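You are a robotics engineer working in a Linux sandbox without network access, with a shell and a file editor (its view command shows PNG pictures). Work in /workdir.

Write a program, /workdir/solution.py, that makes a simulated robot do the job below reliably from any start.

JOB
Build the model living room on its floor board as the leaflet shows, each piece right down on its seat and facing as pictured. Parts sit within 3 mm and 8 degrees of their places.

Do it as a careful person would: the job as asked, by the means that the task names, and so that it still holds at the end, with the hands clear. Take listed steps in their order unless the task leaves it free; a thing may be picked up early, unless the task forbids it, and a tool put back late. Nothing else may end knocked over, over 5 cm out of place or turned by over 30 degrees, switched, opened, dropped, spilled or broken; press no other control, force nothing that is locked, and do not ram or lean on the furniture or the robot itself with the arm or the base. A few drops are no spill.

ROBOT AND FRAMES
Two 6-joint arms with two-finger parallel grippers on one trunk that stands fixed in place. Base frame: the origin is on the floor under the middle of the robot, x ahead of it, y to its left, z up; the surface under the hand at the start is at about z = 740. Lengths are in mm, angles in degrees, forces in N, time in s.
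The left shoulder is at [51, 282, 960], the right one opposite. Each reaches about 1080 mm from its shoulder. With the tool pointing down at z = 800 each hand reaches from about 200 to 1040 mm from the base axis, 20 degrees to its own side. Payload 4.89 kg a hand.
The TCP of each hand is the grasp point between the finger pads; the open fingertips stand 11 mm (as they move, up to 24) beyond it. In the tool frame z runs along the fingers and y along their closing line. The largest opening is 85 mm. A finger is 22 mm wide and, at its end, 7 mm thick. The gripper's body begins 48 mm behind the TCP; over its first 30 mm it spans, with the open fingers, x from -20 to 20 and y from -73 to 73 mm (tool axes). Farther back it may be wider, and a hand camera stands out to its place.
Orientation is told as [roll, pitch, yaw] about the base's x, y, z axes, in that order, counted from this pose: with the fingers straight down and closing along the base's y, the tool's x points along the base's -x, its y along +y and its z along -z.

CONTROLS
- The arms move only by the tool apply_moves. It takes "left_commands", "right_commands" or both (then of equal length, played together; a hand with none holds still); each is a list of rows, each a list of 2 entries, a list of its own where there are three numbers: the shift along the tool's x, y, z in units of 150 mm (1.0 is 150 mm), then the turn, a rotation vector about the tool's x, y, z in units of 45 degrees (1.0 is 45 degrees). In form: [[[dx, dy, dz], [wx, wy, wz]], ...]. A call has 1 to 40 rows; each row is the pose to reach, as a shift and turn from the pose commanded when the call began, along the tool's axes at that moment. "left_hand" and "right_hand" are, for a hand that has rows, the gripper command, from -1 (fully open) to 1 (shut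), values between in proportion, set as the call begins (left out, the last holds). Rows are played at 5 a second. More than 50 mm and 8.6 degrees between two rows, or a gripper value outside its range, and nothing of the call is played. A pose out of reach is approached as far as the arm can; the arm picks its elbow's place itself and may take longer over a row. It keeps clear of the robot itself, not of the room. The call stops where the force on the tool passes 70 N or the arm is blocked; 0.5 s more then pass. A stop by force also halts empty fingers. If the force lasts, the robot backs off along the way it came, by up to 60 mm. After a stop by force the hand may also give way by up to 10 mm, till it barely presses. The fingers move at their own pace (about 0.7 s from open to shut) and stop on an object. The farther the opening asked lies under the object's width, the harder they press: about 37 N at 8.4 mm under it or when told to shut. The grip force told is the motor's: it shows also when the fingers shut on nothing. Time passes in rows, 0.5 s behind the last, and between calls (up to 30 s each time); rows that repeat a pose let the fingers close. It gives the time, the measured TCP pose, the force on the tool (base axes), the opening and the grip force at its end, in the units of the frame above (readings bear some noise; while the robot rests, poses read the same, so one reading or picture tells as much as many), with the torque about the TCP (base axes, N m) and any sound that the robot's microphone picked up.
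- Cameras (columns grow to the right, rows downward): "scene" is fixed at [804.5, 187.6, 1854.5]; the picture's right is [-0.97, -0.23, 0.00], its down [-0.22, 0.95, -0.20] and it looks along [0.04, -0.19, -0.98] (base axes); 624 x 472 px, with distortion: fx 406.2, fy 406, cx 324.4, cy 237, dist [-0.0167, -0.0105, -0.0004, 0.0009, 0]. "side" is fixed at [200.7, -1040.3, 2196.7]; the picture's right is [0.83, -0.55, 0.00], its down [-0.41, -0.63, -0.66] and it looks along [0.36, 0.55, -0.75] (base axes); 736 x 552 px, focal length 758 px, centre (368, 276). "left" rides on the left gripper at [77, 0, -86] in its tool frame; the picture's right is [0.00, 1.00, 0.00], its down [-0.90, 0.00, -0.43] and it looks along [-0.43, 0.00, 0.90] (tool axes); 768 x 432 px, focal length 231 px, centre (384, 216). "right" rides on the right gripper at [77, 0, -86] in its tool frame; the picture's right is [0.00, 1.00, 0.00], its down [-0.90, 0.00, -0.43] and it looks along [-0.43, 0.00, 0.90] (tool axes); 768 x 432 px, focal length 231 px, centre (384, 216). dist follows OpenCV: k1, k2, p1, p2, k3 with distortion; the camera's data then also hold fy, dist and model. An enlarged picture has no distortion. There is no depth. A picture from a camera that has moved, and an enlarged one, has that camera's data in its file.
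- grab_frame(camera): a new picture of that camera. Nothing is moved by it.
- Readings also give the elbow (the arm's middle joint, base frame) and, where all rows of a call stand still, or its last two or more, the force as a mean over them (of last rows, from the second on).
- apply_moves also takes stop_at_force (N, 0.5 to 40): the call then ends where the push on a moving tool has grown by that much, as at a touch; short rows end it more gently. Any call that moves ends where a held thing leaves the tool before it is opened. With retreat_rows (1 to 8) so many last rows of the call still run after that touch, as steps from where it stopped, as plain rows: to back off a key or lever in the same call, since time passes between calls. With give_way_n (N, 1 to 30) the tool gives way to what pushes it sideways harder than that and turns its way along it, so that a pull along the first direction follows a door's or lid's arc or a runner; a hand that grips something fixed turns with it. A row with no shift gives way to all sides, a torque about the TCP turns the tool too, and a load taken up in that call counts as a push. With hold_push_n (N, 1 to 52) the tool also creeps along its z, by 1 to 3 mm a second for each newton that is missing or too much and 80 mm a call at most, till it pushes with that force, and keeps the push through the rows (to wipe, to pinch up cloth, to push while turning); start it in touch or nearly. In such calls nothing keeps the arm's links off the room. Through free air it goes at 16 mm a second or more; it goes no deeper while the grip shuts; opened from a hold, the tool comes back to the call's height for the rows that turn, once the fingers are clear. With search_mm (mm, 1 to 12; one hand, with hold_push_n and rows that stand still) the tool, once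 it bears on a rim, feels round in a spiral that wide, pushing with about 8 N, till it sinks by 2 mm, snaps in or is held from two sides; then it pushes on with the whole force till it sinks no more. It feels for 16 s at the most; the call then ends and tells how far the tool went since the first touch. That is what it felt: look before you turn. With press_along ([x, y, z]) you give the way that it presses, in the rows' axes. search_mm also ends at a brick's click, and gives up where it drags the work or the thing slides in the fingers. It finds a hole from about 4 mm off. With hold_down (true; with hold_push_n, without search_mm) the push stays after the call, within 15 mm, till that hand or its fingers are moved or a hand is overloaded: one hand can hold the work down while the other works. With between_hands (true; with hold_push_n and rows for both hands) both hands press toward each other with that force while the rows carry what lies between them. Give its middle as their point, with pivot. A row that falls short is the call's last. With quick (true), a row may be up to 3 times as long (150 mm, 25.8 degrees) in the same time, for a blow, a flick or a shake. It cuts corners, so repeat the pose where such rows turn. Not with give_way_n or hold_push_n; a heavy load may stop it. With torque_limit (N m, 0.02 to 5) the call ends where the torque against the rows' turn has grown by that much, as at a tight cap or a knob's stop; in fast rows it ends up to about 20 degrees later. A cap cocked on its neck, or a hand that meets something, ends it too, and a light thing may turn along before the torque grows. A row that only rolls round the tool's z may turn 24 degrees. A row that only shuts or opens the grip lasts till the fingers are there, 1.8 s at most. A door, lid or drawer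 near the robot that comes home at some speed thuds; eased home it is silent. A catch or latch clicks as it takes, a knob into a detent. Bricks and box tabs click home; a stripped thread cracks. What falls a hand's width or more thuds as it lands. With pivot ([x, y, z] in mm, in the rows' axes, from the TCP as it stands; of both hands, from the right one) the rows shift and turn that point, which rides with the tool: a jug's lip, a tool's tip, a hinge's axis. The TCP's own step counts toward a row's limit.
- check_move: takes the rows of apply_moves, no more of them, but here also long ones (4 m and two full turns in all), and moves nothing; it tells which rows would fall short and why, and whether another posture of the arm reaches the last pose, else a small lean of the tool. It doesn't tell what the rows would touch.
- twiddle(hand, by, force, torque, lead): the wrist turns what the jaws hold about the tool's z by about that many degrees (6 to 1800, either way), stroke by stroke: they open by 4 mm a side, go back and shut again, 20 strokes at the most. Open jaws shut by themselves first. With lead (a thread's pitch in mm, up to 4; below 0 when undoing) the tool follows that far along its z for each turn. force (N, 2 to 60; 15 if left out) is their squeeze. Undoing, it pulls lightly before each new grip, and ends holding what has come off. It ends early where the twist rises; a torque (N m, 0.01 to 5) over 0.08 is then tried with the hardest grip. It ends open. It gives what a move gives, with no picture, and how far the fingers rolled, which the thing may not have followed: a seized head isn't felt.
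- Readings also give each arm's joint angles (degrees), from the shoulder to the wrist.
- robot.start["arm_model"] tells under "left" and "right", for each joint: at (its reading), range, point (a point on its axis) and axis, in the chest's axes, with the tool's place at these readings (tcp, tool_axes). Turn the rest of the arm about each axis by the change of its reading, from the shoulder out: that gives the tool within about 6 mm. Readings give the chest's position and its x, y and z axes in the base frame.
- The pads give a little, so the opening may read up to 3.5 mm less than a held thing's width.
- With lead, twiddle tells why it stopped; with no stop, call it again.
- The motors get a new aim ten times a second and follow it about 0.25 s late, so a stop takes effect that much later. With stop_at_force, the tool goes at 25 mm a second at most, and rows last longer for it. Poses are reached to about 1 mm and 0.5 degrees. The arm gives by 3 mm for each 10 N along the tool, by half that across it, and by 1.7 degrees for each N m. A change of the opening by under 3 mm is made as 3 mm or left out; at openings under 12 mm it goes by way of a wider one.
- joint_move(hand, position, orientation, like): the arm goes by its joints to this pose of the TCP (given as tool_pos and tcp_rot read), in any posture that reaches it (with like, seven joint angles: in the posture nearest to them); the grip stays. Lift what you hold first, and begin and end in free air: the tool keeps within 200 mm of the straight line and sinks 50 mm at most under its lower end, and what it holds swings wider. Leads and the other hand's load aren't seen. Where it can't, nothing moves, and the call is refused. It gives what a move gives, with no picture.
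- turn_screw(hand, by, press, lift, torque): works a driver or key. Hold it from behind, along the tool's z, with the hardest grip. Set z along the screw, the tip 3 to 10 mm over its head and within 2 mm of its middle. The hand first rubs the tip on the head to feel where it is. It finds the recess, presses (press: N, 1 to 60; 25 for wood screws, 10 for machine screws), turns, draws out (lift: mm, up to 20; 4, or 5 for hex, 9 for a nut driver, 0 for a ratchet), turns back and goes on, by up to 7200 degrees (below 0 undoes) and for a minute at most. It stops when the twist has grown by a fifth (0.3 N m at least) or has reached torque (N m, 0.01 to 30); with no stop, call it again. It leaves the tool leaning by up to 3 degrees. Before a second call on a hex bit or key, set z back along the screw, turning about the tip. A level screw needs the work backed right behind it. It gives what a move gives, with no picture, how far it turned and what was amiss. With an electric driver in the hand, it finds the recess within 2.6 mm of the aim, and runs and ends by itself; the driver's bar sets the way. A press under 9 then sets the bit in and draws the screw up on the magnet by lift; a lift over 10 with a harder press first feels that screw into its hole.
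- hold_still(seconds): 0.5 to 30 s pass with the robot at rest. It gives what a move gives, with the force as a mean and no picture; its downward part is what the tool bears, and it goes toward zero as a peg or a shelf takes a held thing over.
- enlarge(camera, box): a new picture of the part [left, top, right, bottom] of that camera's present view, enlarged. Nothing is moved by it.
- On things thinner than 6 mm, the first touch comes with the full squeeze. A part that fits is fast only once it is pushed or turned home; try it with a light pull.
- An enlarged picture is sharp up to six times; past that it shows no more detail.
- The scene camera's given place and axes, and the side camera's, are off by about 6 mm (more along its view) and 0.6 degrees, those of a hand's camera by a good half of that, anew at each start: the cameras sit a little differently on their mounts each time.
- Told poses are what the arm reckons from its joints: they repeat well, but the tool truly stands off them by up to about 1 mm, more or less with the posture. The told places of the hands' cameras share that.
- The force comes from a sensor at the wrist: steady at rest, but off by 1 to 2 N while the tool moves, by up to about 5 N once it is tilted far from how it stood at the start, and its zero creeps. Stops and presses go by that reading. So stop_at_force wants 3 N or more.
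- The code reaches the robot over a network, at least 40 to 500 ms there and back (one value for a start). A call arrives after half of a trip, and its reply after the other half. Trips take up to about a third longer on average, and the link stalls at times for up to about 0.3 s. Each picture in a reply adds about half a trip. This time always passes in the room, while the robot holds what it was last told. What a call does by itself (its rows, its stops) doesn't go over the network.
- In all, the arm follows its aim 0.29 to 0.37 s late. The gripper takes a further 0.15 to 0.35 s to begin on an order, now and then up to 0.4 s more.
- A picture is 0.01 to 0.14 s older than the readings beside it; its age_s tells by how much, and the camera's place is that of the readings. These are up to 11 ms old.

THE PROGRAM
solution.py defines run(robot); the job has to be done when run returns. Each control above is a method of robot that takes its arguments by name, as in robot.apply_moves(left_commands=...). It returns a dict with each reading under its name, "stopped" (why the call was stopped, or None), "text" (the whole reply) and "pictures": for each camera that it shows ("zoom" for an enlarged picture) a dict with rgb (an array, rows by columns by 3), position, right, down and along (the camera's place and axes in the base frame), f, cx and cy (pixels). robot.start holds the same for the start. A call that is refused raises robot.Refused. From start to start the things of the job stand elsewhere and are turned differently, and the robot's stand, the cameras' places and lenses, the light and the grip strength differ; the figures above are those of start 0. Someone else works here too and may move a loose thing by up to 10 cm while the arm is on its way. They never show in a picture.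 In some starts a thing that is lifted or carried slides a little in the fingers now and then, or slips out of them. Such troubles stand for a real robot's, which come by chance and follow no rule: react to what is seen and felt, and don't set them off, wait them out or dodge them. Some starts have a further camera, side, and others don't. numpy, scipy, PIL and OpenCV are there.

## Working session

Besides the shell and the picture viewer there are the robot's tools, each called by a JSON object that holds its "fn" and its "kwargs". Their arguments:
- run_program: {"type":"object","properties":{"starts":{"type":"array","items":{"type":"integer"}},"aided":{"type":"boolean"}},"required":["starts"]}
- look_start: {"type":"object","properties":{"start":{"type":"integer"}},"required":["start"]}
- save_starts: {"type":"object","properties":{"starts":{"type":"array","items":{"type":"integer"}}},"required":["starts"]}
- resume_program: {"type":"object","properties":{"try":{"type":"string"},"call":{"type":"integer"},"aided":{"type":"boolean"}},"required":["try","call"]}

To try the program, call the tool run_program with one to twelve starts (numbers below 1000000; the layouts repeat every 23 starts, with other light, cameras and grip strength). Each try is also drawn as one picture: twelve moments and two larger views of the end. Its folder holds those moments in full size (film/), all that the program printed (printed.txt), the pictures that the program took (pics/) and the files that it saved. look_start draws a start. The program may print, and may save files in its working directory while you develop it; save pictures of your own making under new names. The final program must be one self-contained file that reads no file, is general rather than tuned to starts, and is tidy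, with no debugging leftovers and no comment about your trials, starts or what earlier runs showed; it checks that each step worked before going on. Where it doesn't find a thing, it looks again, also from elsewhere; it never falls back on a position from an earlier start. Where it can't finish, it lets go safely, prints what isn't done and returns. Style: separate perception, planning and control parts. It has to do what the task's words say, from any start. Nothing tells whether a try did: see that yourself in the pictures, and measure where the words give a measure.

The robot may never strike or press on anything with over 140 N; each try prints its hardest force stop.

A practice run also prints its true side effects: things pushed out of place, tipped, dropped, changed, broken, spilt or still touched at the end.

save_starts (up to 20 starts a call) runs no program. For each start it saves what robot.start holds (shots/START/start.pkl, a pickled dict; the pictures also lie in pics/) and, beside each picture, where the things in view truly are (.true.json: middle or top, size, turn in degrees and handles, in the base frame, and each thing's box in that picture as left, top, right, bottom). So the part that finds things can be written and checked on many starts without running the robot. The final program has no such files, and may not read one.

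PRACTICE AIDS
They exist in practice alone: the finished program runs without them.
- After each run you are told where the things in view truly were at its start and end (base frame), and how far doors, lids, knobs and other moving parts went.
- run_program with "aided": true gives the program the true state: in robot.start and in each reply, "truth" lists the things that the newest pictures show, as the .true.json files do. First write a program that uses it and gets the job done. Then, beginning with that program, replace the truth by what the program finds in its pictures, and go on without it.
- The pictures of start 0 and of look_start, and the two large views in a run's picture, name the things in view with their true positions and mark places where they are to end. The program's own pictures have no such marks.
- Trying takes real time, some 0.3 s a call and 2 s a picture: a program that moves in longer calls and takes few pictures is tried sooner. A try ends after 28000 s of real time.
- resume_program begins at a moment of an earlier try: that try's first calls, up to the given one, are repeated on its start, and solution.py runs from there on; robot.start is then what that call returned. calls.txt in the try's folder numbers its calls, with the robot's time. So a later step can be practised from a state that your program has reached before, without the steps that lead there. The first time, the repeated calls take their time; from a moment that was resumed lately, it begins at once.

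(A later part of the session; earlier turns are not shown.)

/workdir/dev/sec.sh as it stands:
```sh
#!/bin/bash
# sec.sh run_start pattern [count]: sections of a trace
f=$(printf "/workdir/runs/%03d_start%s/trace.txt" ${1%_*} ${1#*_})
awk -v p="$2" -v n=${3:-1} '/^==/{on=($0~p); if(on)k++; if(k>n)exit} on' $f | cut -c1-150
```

```bash
cd /workdir; grep -c "DROP at" runs/016_*/trace.txt; cat > dev/brief.sh <<'EOF'
#!/bin/bash
# brief.sh run_start pattern [count]: sections without routine lines
sh /workdir/dev/sec.sh "$@" | grep -v "^   \(board\|held\|near\)" | sed 's/ -0\.0/ 0/g; s/\[-0\.0/[0/g; s/ 0\.0/ 0/g; s/  */ /g' | awk '!s[$0]++'
EOF
cd dev; head -12 ../runs/016_start30/trace.txt | cut -c1-150; sh brief.sh 16_30 "pouffe|sofa back" 4; sh brief.sh 16_33 coffee 3
```

```text
runs/016_start28/trace.txt:6
runs/016_start30/trace.txt:4
runs/016_start33/trace.txt:9
runs/016_start34/trace.txt:9
runs/016_start36/trace.txt:4
runs/016_start37/trace.txt:8
   search p10 floor board x1 q0.47 [879.5 -96.7 740.0] [0.0 0.0 1.0]
cal [0.82, 0.83, 0.88, 0.84, 0.89, 0.87] [ 0.3 -1.3 -0.4  0.2 -0.1  0.1] [-2.8  2.2  3.6 -0.1 -0.1 -0.0] [ 0.5  0.2 -0.2] [864.9 -73.9 740.2   0.0   0
   search p10 window wall x1 q0.60 [1040.9  319.7  740.2] [0.0 0.0 1.0]
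   near p18 window wall q0.86 sh1.00 [ 0.2 -1.3  0.0]
   way True [0.0 0.0 1.0] q0.79 turned 180 [[0.47, None], [None, 0.17], [0.39, 0.18], [None, None]]
   search p10 armchair x1 q0.60 [ 657.7 -443.1  740.2] [0.0 0.0 1.0]
   near p20 armchair q0.67 sh1.00 [-0.9  0.8 -0.7]
   near p20 armchair q0.53 sh1.00 [-0.8  0.5 -0.2]
   near p20 armchair q0.82 sh1.00 [ 0.4  0.1 -0.0]
   near p20 armchair q0.68 sh1.00 [-0.9  0.8 -0.1]
   way True [0.0 0.0 1.0] q0.82 turned 180 
   search p10 pouffe x1 q0.54 [ 838.1 -328.4  740.2] [0.0 0.0 1.0] q0.54 [ 838.1 -328.4  740.2] [0.0 0.0 1.0]
== pouffe #0 call 36 t 130 real 318
 plan [ 837.2 -327.8] r w40 o58/51 tilt0 tip[0.0 0 6.1] skew0 lean0 sl144/40 c0.5
 lower 0.7 off [ 1.0 -0.3 0.7 0.2 -0.1 0] F [0.3 0.4 0.7]
 SEATED True p31 s1.00 len174 [ 0.4 -0.1 0.7 0.1 -0.1 0]
== pouffe #3 call 145 t 348 real 621
pouffe: it isn't to be seen
 search p88 pouffe x4 q0.71 [795.3 70.9 759.8] [0.0 0 1.0] q0.65 [794.5 71.4 790.5] [0 0 -1.0]
 tumbled p89 pouffe q0.74 sh1.00 [795.2 70.8 774.6] [0 -0.1 1.0] lead [795.3 70.9 775.1]
== pouffe #4 call 165 t 382 real 662
 SEATED True p95 s1.00 len182 [ 0.8 -0.1 -0.1 -0.1 -0.1 0]
== sofa back #0 call 353 t 661 real 995
 way True [0.0 0 1.0] q0.88 turned 180 [[0.37, None], [None, 0.26], [0.16, 0.27], [None, None]]
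 no plan [982.0 252.1 740.2] [0.0 0 1.0]
 haul [982.0 252.1 761.0] -85.0 None
 plan [1041.1 318.3] VIA [774.9 316.1] l w20 o45/31 tilt0 tip[-12.0 0 87.3] skew18 lean0 sl10/194 c1.1
 from [0.0 0 1.0] to [0.0 0 1.0]
 DROP at [810.6 317.0 792.2]
sofa back: DROP
 search p205 window wall x6 q0.66 [885.5 314.3 854.8] [0 0 -1.0] q0.61 [885.6 314.3 740.2] [0.0 0 1.0]
 tumbled p206 window wall q0.83 sh1.00 [886.1 313.3 797.0] [0 0 1.0] lead [885.5 314.3 797.5]
 way True [0.0 0 1.0] q0.82 turned 180 [[0.48, None], [None, 0.19], [0.4, 0.21], [None, None]]
== coffee table #0 call 86 t 170 real 378
 plan [ 678.3 -238.4] l w52 o70/63 tilt5 tip[ 0 0 26.5] skew0 lean0 sl40/72 c0.8
 DROP at [785.1 -56.4 787.7]
coffee table: DROP
 search p64 coffee table x4 q0.59 [ 633.7 -158.0 779.3] [0 0 -1.0] q0.47 [ 600.8 -154.3 759.0] [0.0 1.0 0.2]
 tumbled p65 coffee table q0.58 sh1.00 [ 635.5 -158.2 727.0] [ 0 -0.1 1.0] lead [ 633.7 -158.0 759.3]
== coffee table #1 call 120 t 260 real 538
 no plan [ 634.1 -158.6 705.5] [ 0 0 1.0]
 haul [ 634.1 -158.6 725.5] 85.0 None
coffee table: there is no way to grip it
== coffee table #2 call 134 t 266 real 555
```

```bash
cd /workdir/dev; sh brief.sh 16_30 "coffee|sofa base" 4 | cut -c1-130; sh sec.sh 16_30 "sofa back #[12]" 2; python3 rv.py -c 16_33:65 66 67
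```

```text
== coffee table #0 call 54 t 155 real 345
 plan [ 631.5 -239.3] l w52 o70/63 tilt0 tip[ 0 0 26.5] skew0 lean0 sl52/60 c0.7
 lower -0.1 off [ 0.1 -0.1 -0.1 -0.2 0 0] F [ 0 -0.4 0.7]
 SEATED True p40 s0.99 len311 [ 0.3 0.2 -0.2 0.1 -0.1 0]
== sofa base #0 call 73 t 186 real 373
 plan [664.8 171.2] r w58 o76/69 tilt10 tip[ 0 0 16.1] skew0 lean0 sl114/21 c0.9
 DROP at [840.0 44.0 824.1]
sofa base: DROP
 search p55 sofa base x8 q0.42 [724.9 103.4 788.8] [ 0 -1.0 0] q0.35 [800.4 103.1 777.8] [0.0 0.9 0.4]
 tumbled p56 sofa base q0.77 sh0.85 [774.3 101.7 776.9] [0.2 0.6 0.8] lead [840.0 44.1 843.3]
 way True [0.2 0.6 0.8] q0.85 turned 0 
== sofa base #1 call 107 t 289 real 553
 way True [0.2 0.6 0.8] q0.83 turned 0 
 plan [786.7 98.2] VIA [594.9 166.1] l w58 o70/69 tilt10 tip[-24.0 0 16.1] skew0 lean0 sl281/314 c5.4
 from [0.2 0.6 0.8] to [0.0 0 1.0]
 lower 0.5 off [ 0.4 0.2 0.5 0.1 -0.1 0.2] F [-0.4 -0.9 2.1]
 plan [594.8 166.5] r w58 o76/69 tilt10 tip[ 0 0 16.1] skew0 lean0 sl99/21 c1.9
 lower 0.2 off [ 0.2 0 0.2 0.1 -0.1 0.2] F [ 0.2 -0.1 1.2]
 SEATED True p78 s0.90 len1102 [0.3 0.2 0.2 0.1 0 0.1]
== sofa back #1 call 391 t 793 real 1383
sofa back: it isn't to be seen
   search p220 sofa back x6 q0.91 [981.8 253.4 740.2] [0.0 0.0 1.0] q0.71 [982.3 248.2 740.2] [0.0 0.0 1.0]
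   tumbled p221 sofa back q0.96 sh1.00 [982.1 252.0 760.7] [ 0.0 -0.0  1.0] lead [981.8 253.4 761.0]
   near p225 sofa back q0.98 sh1.00 [-0.1 -0.0 -0.1]
   way False [-0.0  0.0  1.0] q0.86 turned 180 [[0.34, None], [None, 0.25], [0.14, 0.27], [None, None]]
== sofa back #2 call 411 t 843 real 1454
   near p227 sofa back q0.84 sh1.00 [-0.2 -0.1 -0.0]
   way False [-0.0  0.0  1.0] q0.84 turned 0 [[0.33, None], [None, 0.21], [0.14, 0.21], [None, None]]
   plan [981.9 251.9] VIA [744.9 346.1] l w14 o32/25 tilt25 tip[ 6.0  0.0 14.9] skew0 lean0 sl11/242 c1.4
     from [-0.0  0.0  1.0] to [0.0 0.0 1.0]
   near p229 sofa back q0.99 sh1.00 [0.4 0.5 0.0]
   held p230 s0.98 len260 [-0.0 -0.0 -0.3  0.0  0.3  0.1] gap [(14.1, 26)]
   text: heard: thud
   DROP at [865.5 323.9 868.2]
sofa back: DROP
   search p240 sofa back x6
   tumbled p241 sofa back q0.39 sh0.65 [907.6 317.4 789.9] [ 0.5 -0.1  0.9] lead [865.4 323.9 889.0]
   search p253 sofa back x6 q0.27 [884.6 -33.5 819.9] [1.0 0.0 0.0] q0.27 [842.8 -36.3 819.9] [-1.0  0.0  0.0]
   tumbled p254 sofa back q0.83 sh0.51 [888.0 -31.7 792.3] [0.0 1.0 0.0] lead [863.7 -34.4 819.9]
   near p258 sofa back q0.92 sh0.45 [ 0.1 -0.1 -0.1]
   way False [0.0 1.0 0.0] q0.92 turned 0 [[None, None], [-0.09, None], [None, None], [-0.08, None]]
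```

View /workdir/tmp/a.png

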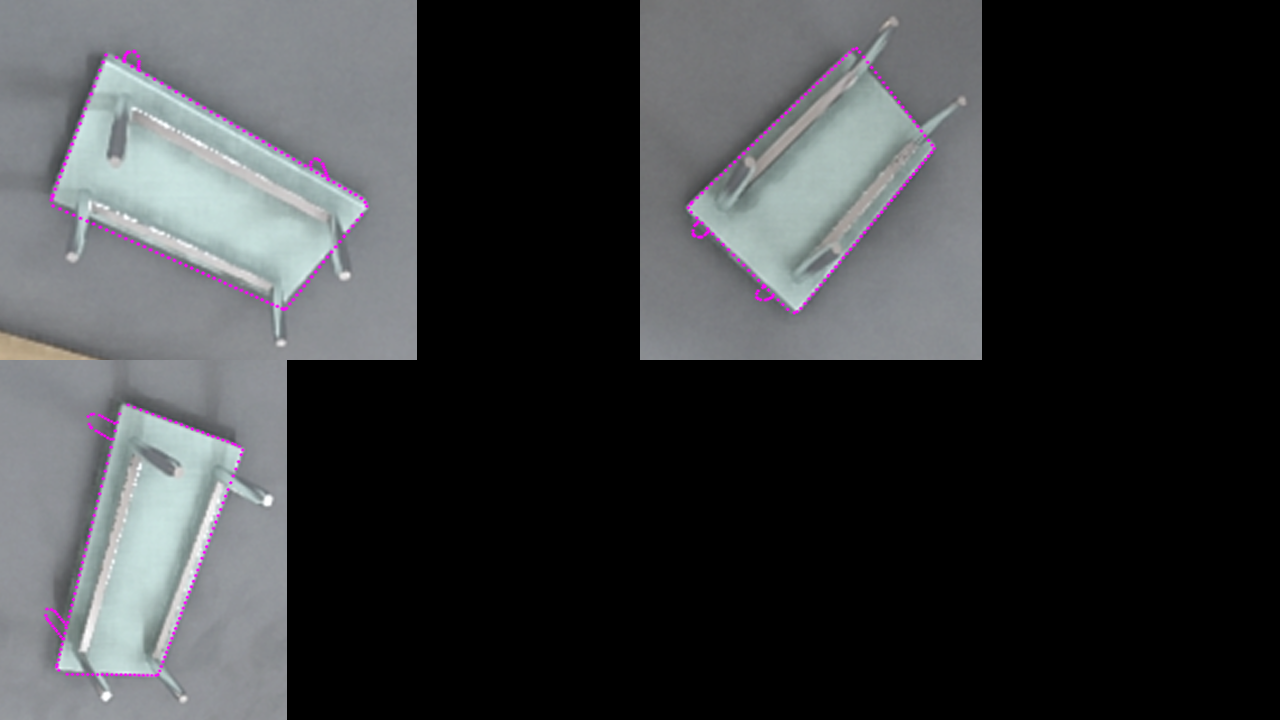

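```bash
cd /workdir/dev; sh brief.sh 16_34 "window|shade|tree" 7 | cut -c1-150 | tail -48; sh brief.sh 16_33 "lamp stand" 3
```

```text
 plan [ 864.8 -552.9] r w28 o46/39 tilt0 tip[ 0 0 13.5] skew0 lean0 sl110/41 c0.1
 lower -0.3 off [ 0.2 -0.7 -0.3 0 -0.2 0] F [-0.2 0 2.0]
 SEATED True p341 s1.00 len134 [ 0.2 -0.4 0.3 -0.1 0 0]
== window wall #0 call 733 t 1682 real 1897
 plan [1059.0 245.7] VIA [864.8 285.9] l w20 o47/31 tilt0 tip[12.0 0 87.3] skew24 lean0 sl6/98 c1.7
 DROP at [903.2 278.1 756.6]
window wall: DROP
 search p400 window wall x6 q0.96 [964.8 265.9 749.8] [0.0 1.0 0]
 tumbled p401 window wall q0.95 sh1.00 [908.3 271.3 749.4] [0 1.0 0] lead [907.9 272.0 749.8]
 way False [0.0 1.0 0] q0.99 turned 0 [[None, None], [0.01, 0.28], [None, 0.27], [0.03, None]]
== window wall #1 call 768 t 1801 real 2194
 way True [0.0 1.0 0] q0.98 turned 0 [[None, None], [0.01, 0.19], [None, 0.17], [0.03, None]]
 no plan [965.5 265.1 749.8] [0.0 1.0 0]
 haul [908.5 271.3 749.8] -96.0 (['left', 'right'], ([644.8, 105.9, 797.1]), (-96.0), 36)
 both stopped in row 2 (right hand): (([909.0, 393.1, 768.5]), ([ 1.0, 0.7, -1.4])) (([883.5, 151.7, 767.6]), ([1.3, 1.3, 0]))
 both None (([667.9, 152.0, 809.4]), ([-0.5, 0.2, -2.3])) (([656.9, 55.9, 808.8]), ([-1.7, -1.5, 6.8]))
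window wall: row 1 steps farther than a row can; nothing moved
 search p419 window wall x6 q0.97 [889.5 221.1 749.8] [0.0 1.0 0] q0.96 [775.0 225.6 749.8] [0.0 1.0 0]
 tumbled p420 window wall q0.89 sh1.00 [832.8 222.9 749.3] [0 1.0 0] lead [832.3 223.3 749.8]
 way True [ 0 1.0 0] q0.98 turned 0 [[None, None], [01, 0.15], [None, 0.17], [02, None]]
== window wall #2 call 803 t 1925 real 2498
 way True [ 0 1.0 0] q0.98 turned 0 [[None, None], [02, 07], [None, 07], [04, None]]
 no plan [889.7 220.5 749.8] [ 0 1.0 0]
 haul [832.5 222.7 749.8] -92.0 (['left'], ([644.8, 245.9, 749.8]), (-110.0), 25)
 way True [ 0 1.0 0] q0.93 turned 0 [[None, 0.43], [0.06, None], [None, None], [0.07, 0.48]]
 no plan [701.0 227.4 749.8] [ 0 1.0 0]
 haul [646.9 246.4 749.8] -109.0 (['left', 'right'], ([644.8, 245.9, 797.1]), (-109.0), 28)
 both stopped in row 2 (right hand): (([675.1, 365.3, 767.9]), ([ 2.0, 0.2, -2.1])) (([594.4, 136.4, 766.6]), ([0.7, 1.4, 0.3]))
 both None (([702.1, 353.8, 810.6]), ([ 2.5, 10.4, -0.2])) (([620.9, 126.4, 810.0]), ([ -4.8, -12.9, 6.5]))
 both None (([703.0, 361.5, 808.6]), ([-1.8, -0.3, -1.7])) (([618.9, 119.8, 810.2]), ([-1.1, -1.5, 7.0]))
 plan [645.2 245.9] l w20 o38/31 tilt50 tip[-84.0 0 90.3] skew0 lean3 sl215/9 c7.1
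 lower -0.1 off [ 0.3 -0.3 -0.1 0 -0.2 -0.2] F [ 0.4 -0.5 0.2]
 SEATED True p441 s0.90 len1040 [ 0.3 0.2 -0.1 -0.1 0.1 0.6]
== lamp shade #0 call 847 t 2036 real 2593
 plan [ 829.1 -416.5] r w35 o53/46 tilt25 tip[2.8 1.0 8.5] skew0 lean0 sl247/28 c1.1
 text: heard: thud
 DROP at [ 939.5 -179.1 901.4]
lamp shade: DROP
 search p456 lamp shade x3 q0.88 [1116.5 -660.1 757.7] [ 1.0 0.1 -0.1] q0.68 [752.8 70.5 777.3] [ 1.0 0.1 -0.1]
 tumbled p457 lamp shade q0.89 sh1.00 [1116.2 -648.3 756.0] [ 1.0 0.2 -0.1] lead [1116.0 -648.1 756.7]
 way True [ 1.0 0.3 -0.1] q0.92 turned 0 [[None, 0.48], [None, None]]
== lamp shade #1 call 881 t 2101 real 2651
 way True [ 1.0 0.3 -0.1] q0.92 turned 0 [[None, 0.49], [None, None]]
 no plan [1116.1 -660.7 757.7] [ 1.0 0.3 -0.1]
 haul [1115.6 -648.7 756.7] 167.0 None
lamp shade: there is no way to grip it
 search p473 tree x3 q0.26 [ 925.7 -191.1 770.3] [0.9 0.5 0.1]
 tumbled p474 tree q0.75 sh0.93 [ 925.0 -183.8 772.3] [ 0.9 0.5 -0.1] lead [ 920.0 -224.0 791.2]
== lamp stand #0 call 417 t 696 real 1083
 plan [ 857.1 -324.0] r w13 o31/24 tilt25 tip[ 4.5 0 69.5] skew0 lean0 sl197/30 c0.8
 text: heard: thud
 DROP at [ 919.4 -189.3 854.4]
lamp stand: DROP
 search p264 lamp stand x3 q0.34 [ 902.0 -280.9 757.3] [ 1.0 0.1 -0.1]
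 tumbled p265 lamp stand q0.15 sh1.00 [ 920.8 -187.2 902.3] [-0.1 0 1.0] lead [ 921.1 -187.6 902.8]
 tumbled p268 lamp stand q0.72 sh1.00 [ 897.7 -328.5 750.5] [ 0.7 0.7 -0.1] lead [ 899.8 -328.9 750.9]
== lamp stand #1 call 457 t 772 real 1171
 plan [ 898.3 -280.6] VIA [ 864.5 -554.6] r w34 o52/45 tilt120 tip[-5.7 -7.0 10.6] skew0 lean180 sl56/274 c1.8
 from [ 0.6 0.8 -0.1] to [ 0 0 -1.0]
 lower -0.6 off [ 0.4 0.1 -0.6 -0.4 0.2 0] F [1.2 1.5 0.7]
lamp stand: it isn't where it was
 search p293 lamp stand x3 q0.56 [ 779.3 -528.7 757.3] [ 1.0 0.1 -0.1]
 tumbled p294 lamp stand q0.73 sh1.00 [ 825.7 -542.3 751.0] [ 0.9 0.3 -0.1] lead [ 825.3 -542.6 750.9]
== lamp stand #2 call 499 t 842 real 1271
 plan [ 779.3 -527.6] VIA [ 596.5 -515.5] r w34 o52/45 tilt100 tip[-5.7 -1.7 10.6] skew0 lean98 sl202/423 c1.7
 from [ 0.9 0.3 -0.1] to [ 1.0 0.1 -0.1]
 lower 0.3 off [ 0.1 0.1 0.3 0.2 -0.1 0] F [1.4 1.1 0.5]
 plan [ 598.8 -513.7] VIA [ 624.5 -554.6] r w13 o31/24 tilt40 tip[ 3.0 0.3 68.0] skew0 lean0 sl104/457 c5.2
 from [ 1.0 0.1 -0.1] to [0.0 0 1.0]
 lower -0.1 off [ 0.3 0.1 -0.1 0 0 -0.1] F [1.3 0.3 2.7]
 plan [ 624.6 -554.6] r w13 o31/24 tilt25 tip[-2.2 -3.9 69.5] skew0 lean0 sl452/30 c1.0
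 lower 0.1 off [ 0.4 -0.6 0.1 -0.3 -0.1 0] F [1.6 1.6 0.3]
 SEATED True p321 s0.91 len577 [ 0.3 -0.3 0 -0.2 0.3 -0.2]
```

```bash
cd /workdir/dev; sed -i "s/ | sed 's.*g' | awk/ | sed 's\/  *\/ \/g' | awk/" brief.sh; cat brief.sh; sh sec.sh 16_37 "armchair" 6 | grep -v "^   \(board\|held\)" | sed 's/  */ /g' | cut -c1-130 | awk '!/near/ || substr($0,1,10)!=l {print} {l=substr($0,1,10)}' | head -60; sh sec.sh 16_36 "sideboard" 1; grep -h -A4 "== window" ../runs/01[26]_*/trace.txt | grep "plan" | grep -v VIA | cut -c1-110 | grep -v "no plan"
```

```text
#!/bin/bash
# brief.sh run_start pattern [count]: sections without routine lines
sh /workdir/dev/sec.sh "$@" | grep -v "^   \(board\|held\|near\)" | sed 's/  */ /g' | awk '!s[$0]++'
== armchair #0 call 639 t 1472 real 1736
 near p346 armchair q0.76 sh1.00 [0.1 0.1 0.3]
 plan [ 651.2 -362.1] r w56 o74/67 tilt0 tip[ 0.0 3.0 35.2] skew0 lean0 sl329/106 c1.9
 near p348 armchair q0.77 sh1.00 [0.4 0.1 0.2]
 DROP at [ 669.5 -351.3 855.6]
armchair: DROP
 search p359 armchair x6 q0.83 [ 647.9 -365.0 792.9] [-0.0 0.0 -1.0] q0.74 [ 647.8 -365.1 740.3] [0.0 0.0 1.0]
 tumbled p360 armchair q0.65 sh1.00 [ 648.1 -363.7 765.3] [-1.0 -0.0 -0.0] lead [ 648.6 -364.7 766.6]
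 near p364 armchair q0.81 sh1.00 [-1.4 -0.3 -0.4]
 way True [-1.0 -0.1 -0.1] q0.81 turned 0 
== armchair #1 call 672 t 1553 real 1839
 near p366 armchair q0.81 sh1.00 [-0.5 0.2 -0.3]
 way True [-1.0 -0.1 -0.1] q0.81 turned 0 
 plan [ 657.4 -387.6] VIA [ 655.3 -374.3] r w54 o72/65 tilt55 tip[10.5 0.5 12.0] skew0 lean0 sl383/84 c3.6
 from [-1.0 -0.1 -0.1] to [0.0 0.0 1.0]
 near p368 armchair q0.57 sh1.00 [ 2.9 -1.3 1.5]
armchair: the fingers didn't shut on it
 search p378 armchair x6 q0.79 [ 635.5 -341.6 766.0] [-1.0 0.0 0.0] q0.73 [ 636.5 -341.1 766.0] [1.0 0.0 0.0]
 tumbled p379 armchair q0.62 sh1.00 [ 647.4 -364.9 765.9] [-1.0 -0.0 -0.0] lead [ 647.3 -365.1 767.3]
 near p383 armchair q0.73 sh1.00 [-1.5 0.1 -0.0]
 way True [-1.0 -0.1 -0.0] q0.73 turned 0 
== armchair #2 call 702 t 1623 real 1912
 near p385 armchair q0.75 sh1.00 [-0.5 -0.3 -0.8]
 way True [-0.1 1.0 -0.1] q0.78 turned 89 
 plan [ 655.6 -389.6] VIA [ 654.7 -374.7] r w56 o74/67 tilt50 tip[-0.0 -7.5 38.2] skew0 lean0 sl387/128 c2.2
 from [-0.1 1.0 -0.1] to [0.0 0.0 1.0]
 near p387 armchair q0.40 sh1.00 [ 5.4 -1.5 3.1]
armchair: it has been moved
 search p397 armchair x6 q0.79 [ 635.5 -341.6 766.0] [-1.0 0.0 0.0] q0.73 [ 636.5 -341.1 766.0] [1.0 0.0 0.0]
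 tumbled p398 armchair q0.65 sh1.00 [ 647.4 -365.0 765.9] [-1.0 -0.0 -0.0] lead [ 647.3 -365.1 767.3]
 near p402 armchair q0.73 sh1.00 [-1.8 0.3 -0.5]
 way True [-0.1 1.0 -0.1] q0.73 turned 88 
== armchair #3 call 728 t 1679 real 1970
 near p404 armchair q0.77 sh1.00 [-0.5 -0.3 -0.4]
 way True [-0.1 1.0 -0.1] q0.77 turned 0 
 plan [ 655.0 -389.5] VIA [ 654.7 -374.7] r w56 o74/67 tilt50 tip[-0.0 -7.5 38.2] skew0 lean0 sl388/128 c2.2
 from [-0.1 1.0 -0.1] to [0.0 0.0 1.0]
 near p406 armchair q0.41 sh1.00 [ 2.0 -2.8 -2.5]
armchair: it has been moved
 search p416 armchair x6 q0.79 [ 635.5 -341.6 766.0] [-1.0 0.0 0.0] q0.73 [ 636.5 -341.1 766.0] [1.0 0.0 0.0]
 tumbled p417 armchair q0.65 sh1.00 [ 647.0 -365.3 764.8] [-0.0 1.0 -0.0] lead [ 647.3 -365.1 767.3]
 near p421 armchair q0.66 sh1.00 [-2.0 -0.4 -1.9]
 way True [-1.0 -0.1 -0.1] q0.72 turned 92 
== armchair #4 call 754 t 1738 real 2029
 near p423 armchair q0.76 sh1.00 [-0.3 -0.1 -0.4]
 way True [-1.0 -0.1 -0.1] q0.76 turned 0 
 plan [ 656.2 -388.8] VIA [ 655.3 -375.8] r w54 o72/65 tilt40 tip[ 6.0 0.5 10.5] skew0 lean0 sl376/473 c3.8
 from [-1.0 -0.1 -0.1] to [0.0 0.0 1.0]
 near p425 armchair q0.67 sh1.00 [2.3 1.9 2.1]
 lower 1.1 off [ 0.0 -0.3 1.1 -0.3 -0.2 0.2] F [ 0.4 -0.8 1.2]
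 near p430 armchair q0.49 sh1.00 [ 1.1 -0.2 2.6]
armchair: it isn't where it was
 search p440 armchair x6 q0.92 [ 657.7 -376.1 792.9] [-0.0 0.0 -1.0] q0.74 [ 656.1 -351.0 766.0] [1.0 0.0 0.0]
 tumbled p441 armchair q0.66 sh1.00 [ 658.2 -375.8 766.1] [ 0.0 1.0 -0.0] lead [ 657.7 -375.4 766.6]
 near p445 armchair q0.73 sh1.00 [-0.9 -0.5 -0.1]
 way True [1.0 0.0 0.0] q0.73 turned 89 
== armchair #5 call 793 t 1824 real 2116
 near p447 armchair q0.75 sh1.00 [-0.1 -0.0 -0.1]
 way True [1.0 0.0 0.0] q0.75 turned 0 
 plan [ 630.3 -376.2] VIA [ 655.3 -374.3] r w54 o72/65 tilt40 tip[-6.0 0.5 10.5] skew0 lean0 sl111/473 c3.4
== sideboard #0 call 466 t 814 real 1185
   near p252 sideboard q0.95 sh1.00 [ 0.2  0.4 -0.3]
   way True [0.0 0.0 1.0] q0.93 turned 180 [[0.83, None], [None, 0.02], [0.01, 0.02], [None, None]]
   plan [ 976.3 -334.4]  r w32 o50/43 tilt50 tip[39.0  0.0 22.8] skew0 lean0 sl20/355 c4.9
   near p254 sideboard q0.71 sh1.00 [ 2.9 -0.6 -3.2]
   held p255 s0.92 len132 [-0.1  0.1  1.7  0.1  0.8  0.0] gap [(32.0, 38)]
   text: heard: thud
   held p256 s0.59 len165 [18.7  0.1 -6.7  0.4  5.3 -0.3] gap [(32.0, 38)]
   held p257 s0.90 len134 [19.4 -0.0 11.2 -0.1 -4.4 -0.1] gap [(32.0, 38)]
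   board s0.78 len625 [-0.4 -0.7 -1.3]
sideboard: stopped in row 3 (right hand): the force on the tool changed by as much as was asked; the commanded pose now lies on the row's line, as far
   lower -1.4 off [ 0.3 -0.1 -1.4 -0.0 -0.0 -0.4] F [-2.5  1.3  0.1]
   plan [774.5 286.1]  r w20 o38/31 tilt45 tip[88.0  0.0 60.3] skew0 lean3 sl89/8 c6.8
   plan [1086.6  256.5]  l w20 o38/31 tilt50 tip[-84.0   0.0  90.3] skew0 lean3 sl14/10 c7.3
   plan [1083.2  260.2]  l w20 o38/31 tilt55 tip[-84.0   0.0  90.3] skew0 lean2 sl20/7 c7.4
   plan [886.0 313.2]  l w20 o38/31 tilt50 tip[-84.0   0.0  90.3] skew0 lean3 sl51/9 c6.9
   plan [867.8 316.4]  l w20 o38/31 tilt50 tip[-84.0   0.0  90.3] skew0 lean3 sl81/9 c6.9
   plan [872.9 315.8]  l w20 o38/31 tilt50 tip[-84.0   0.0  90.3] skew0 lean3 sl83/7 c7.2
```

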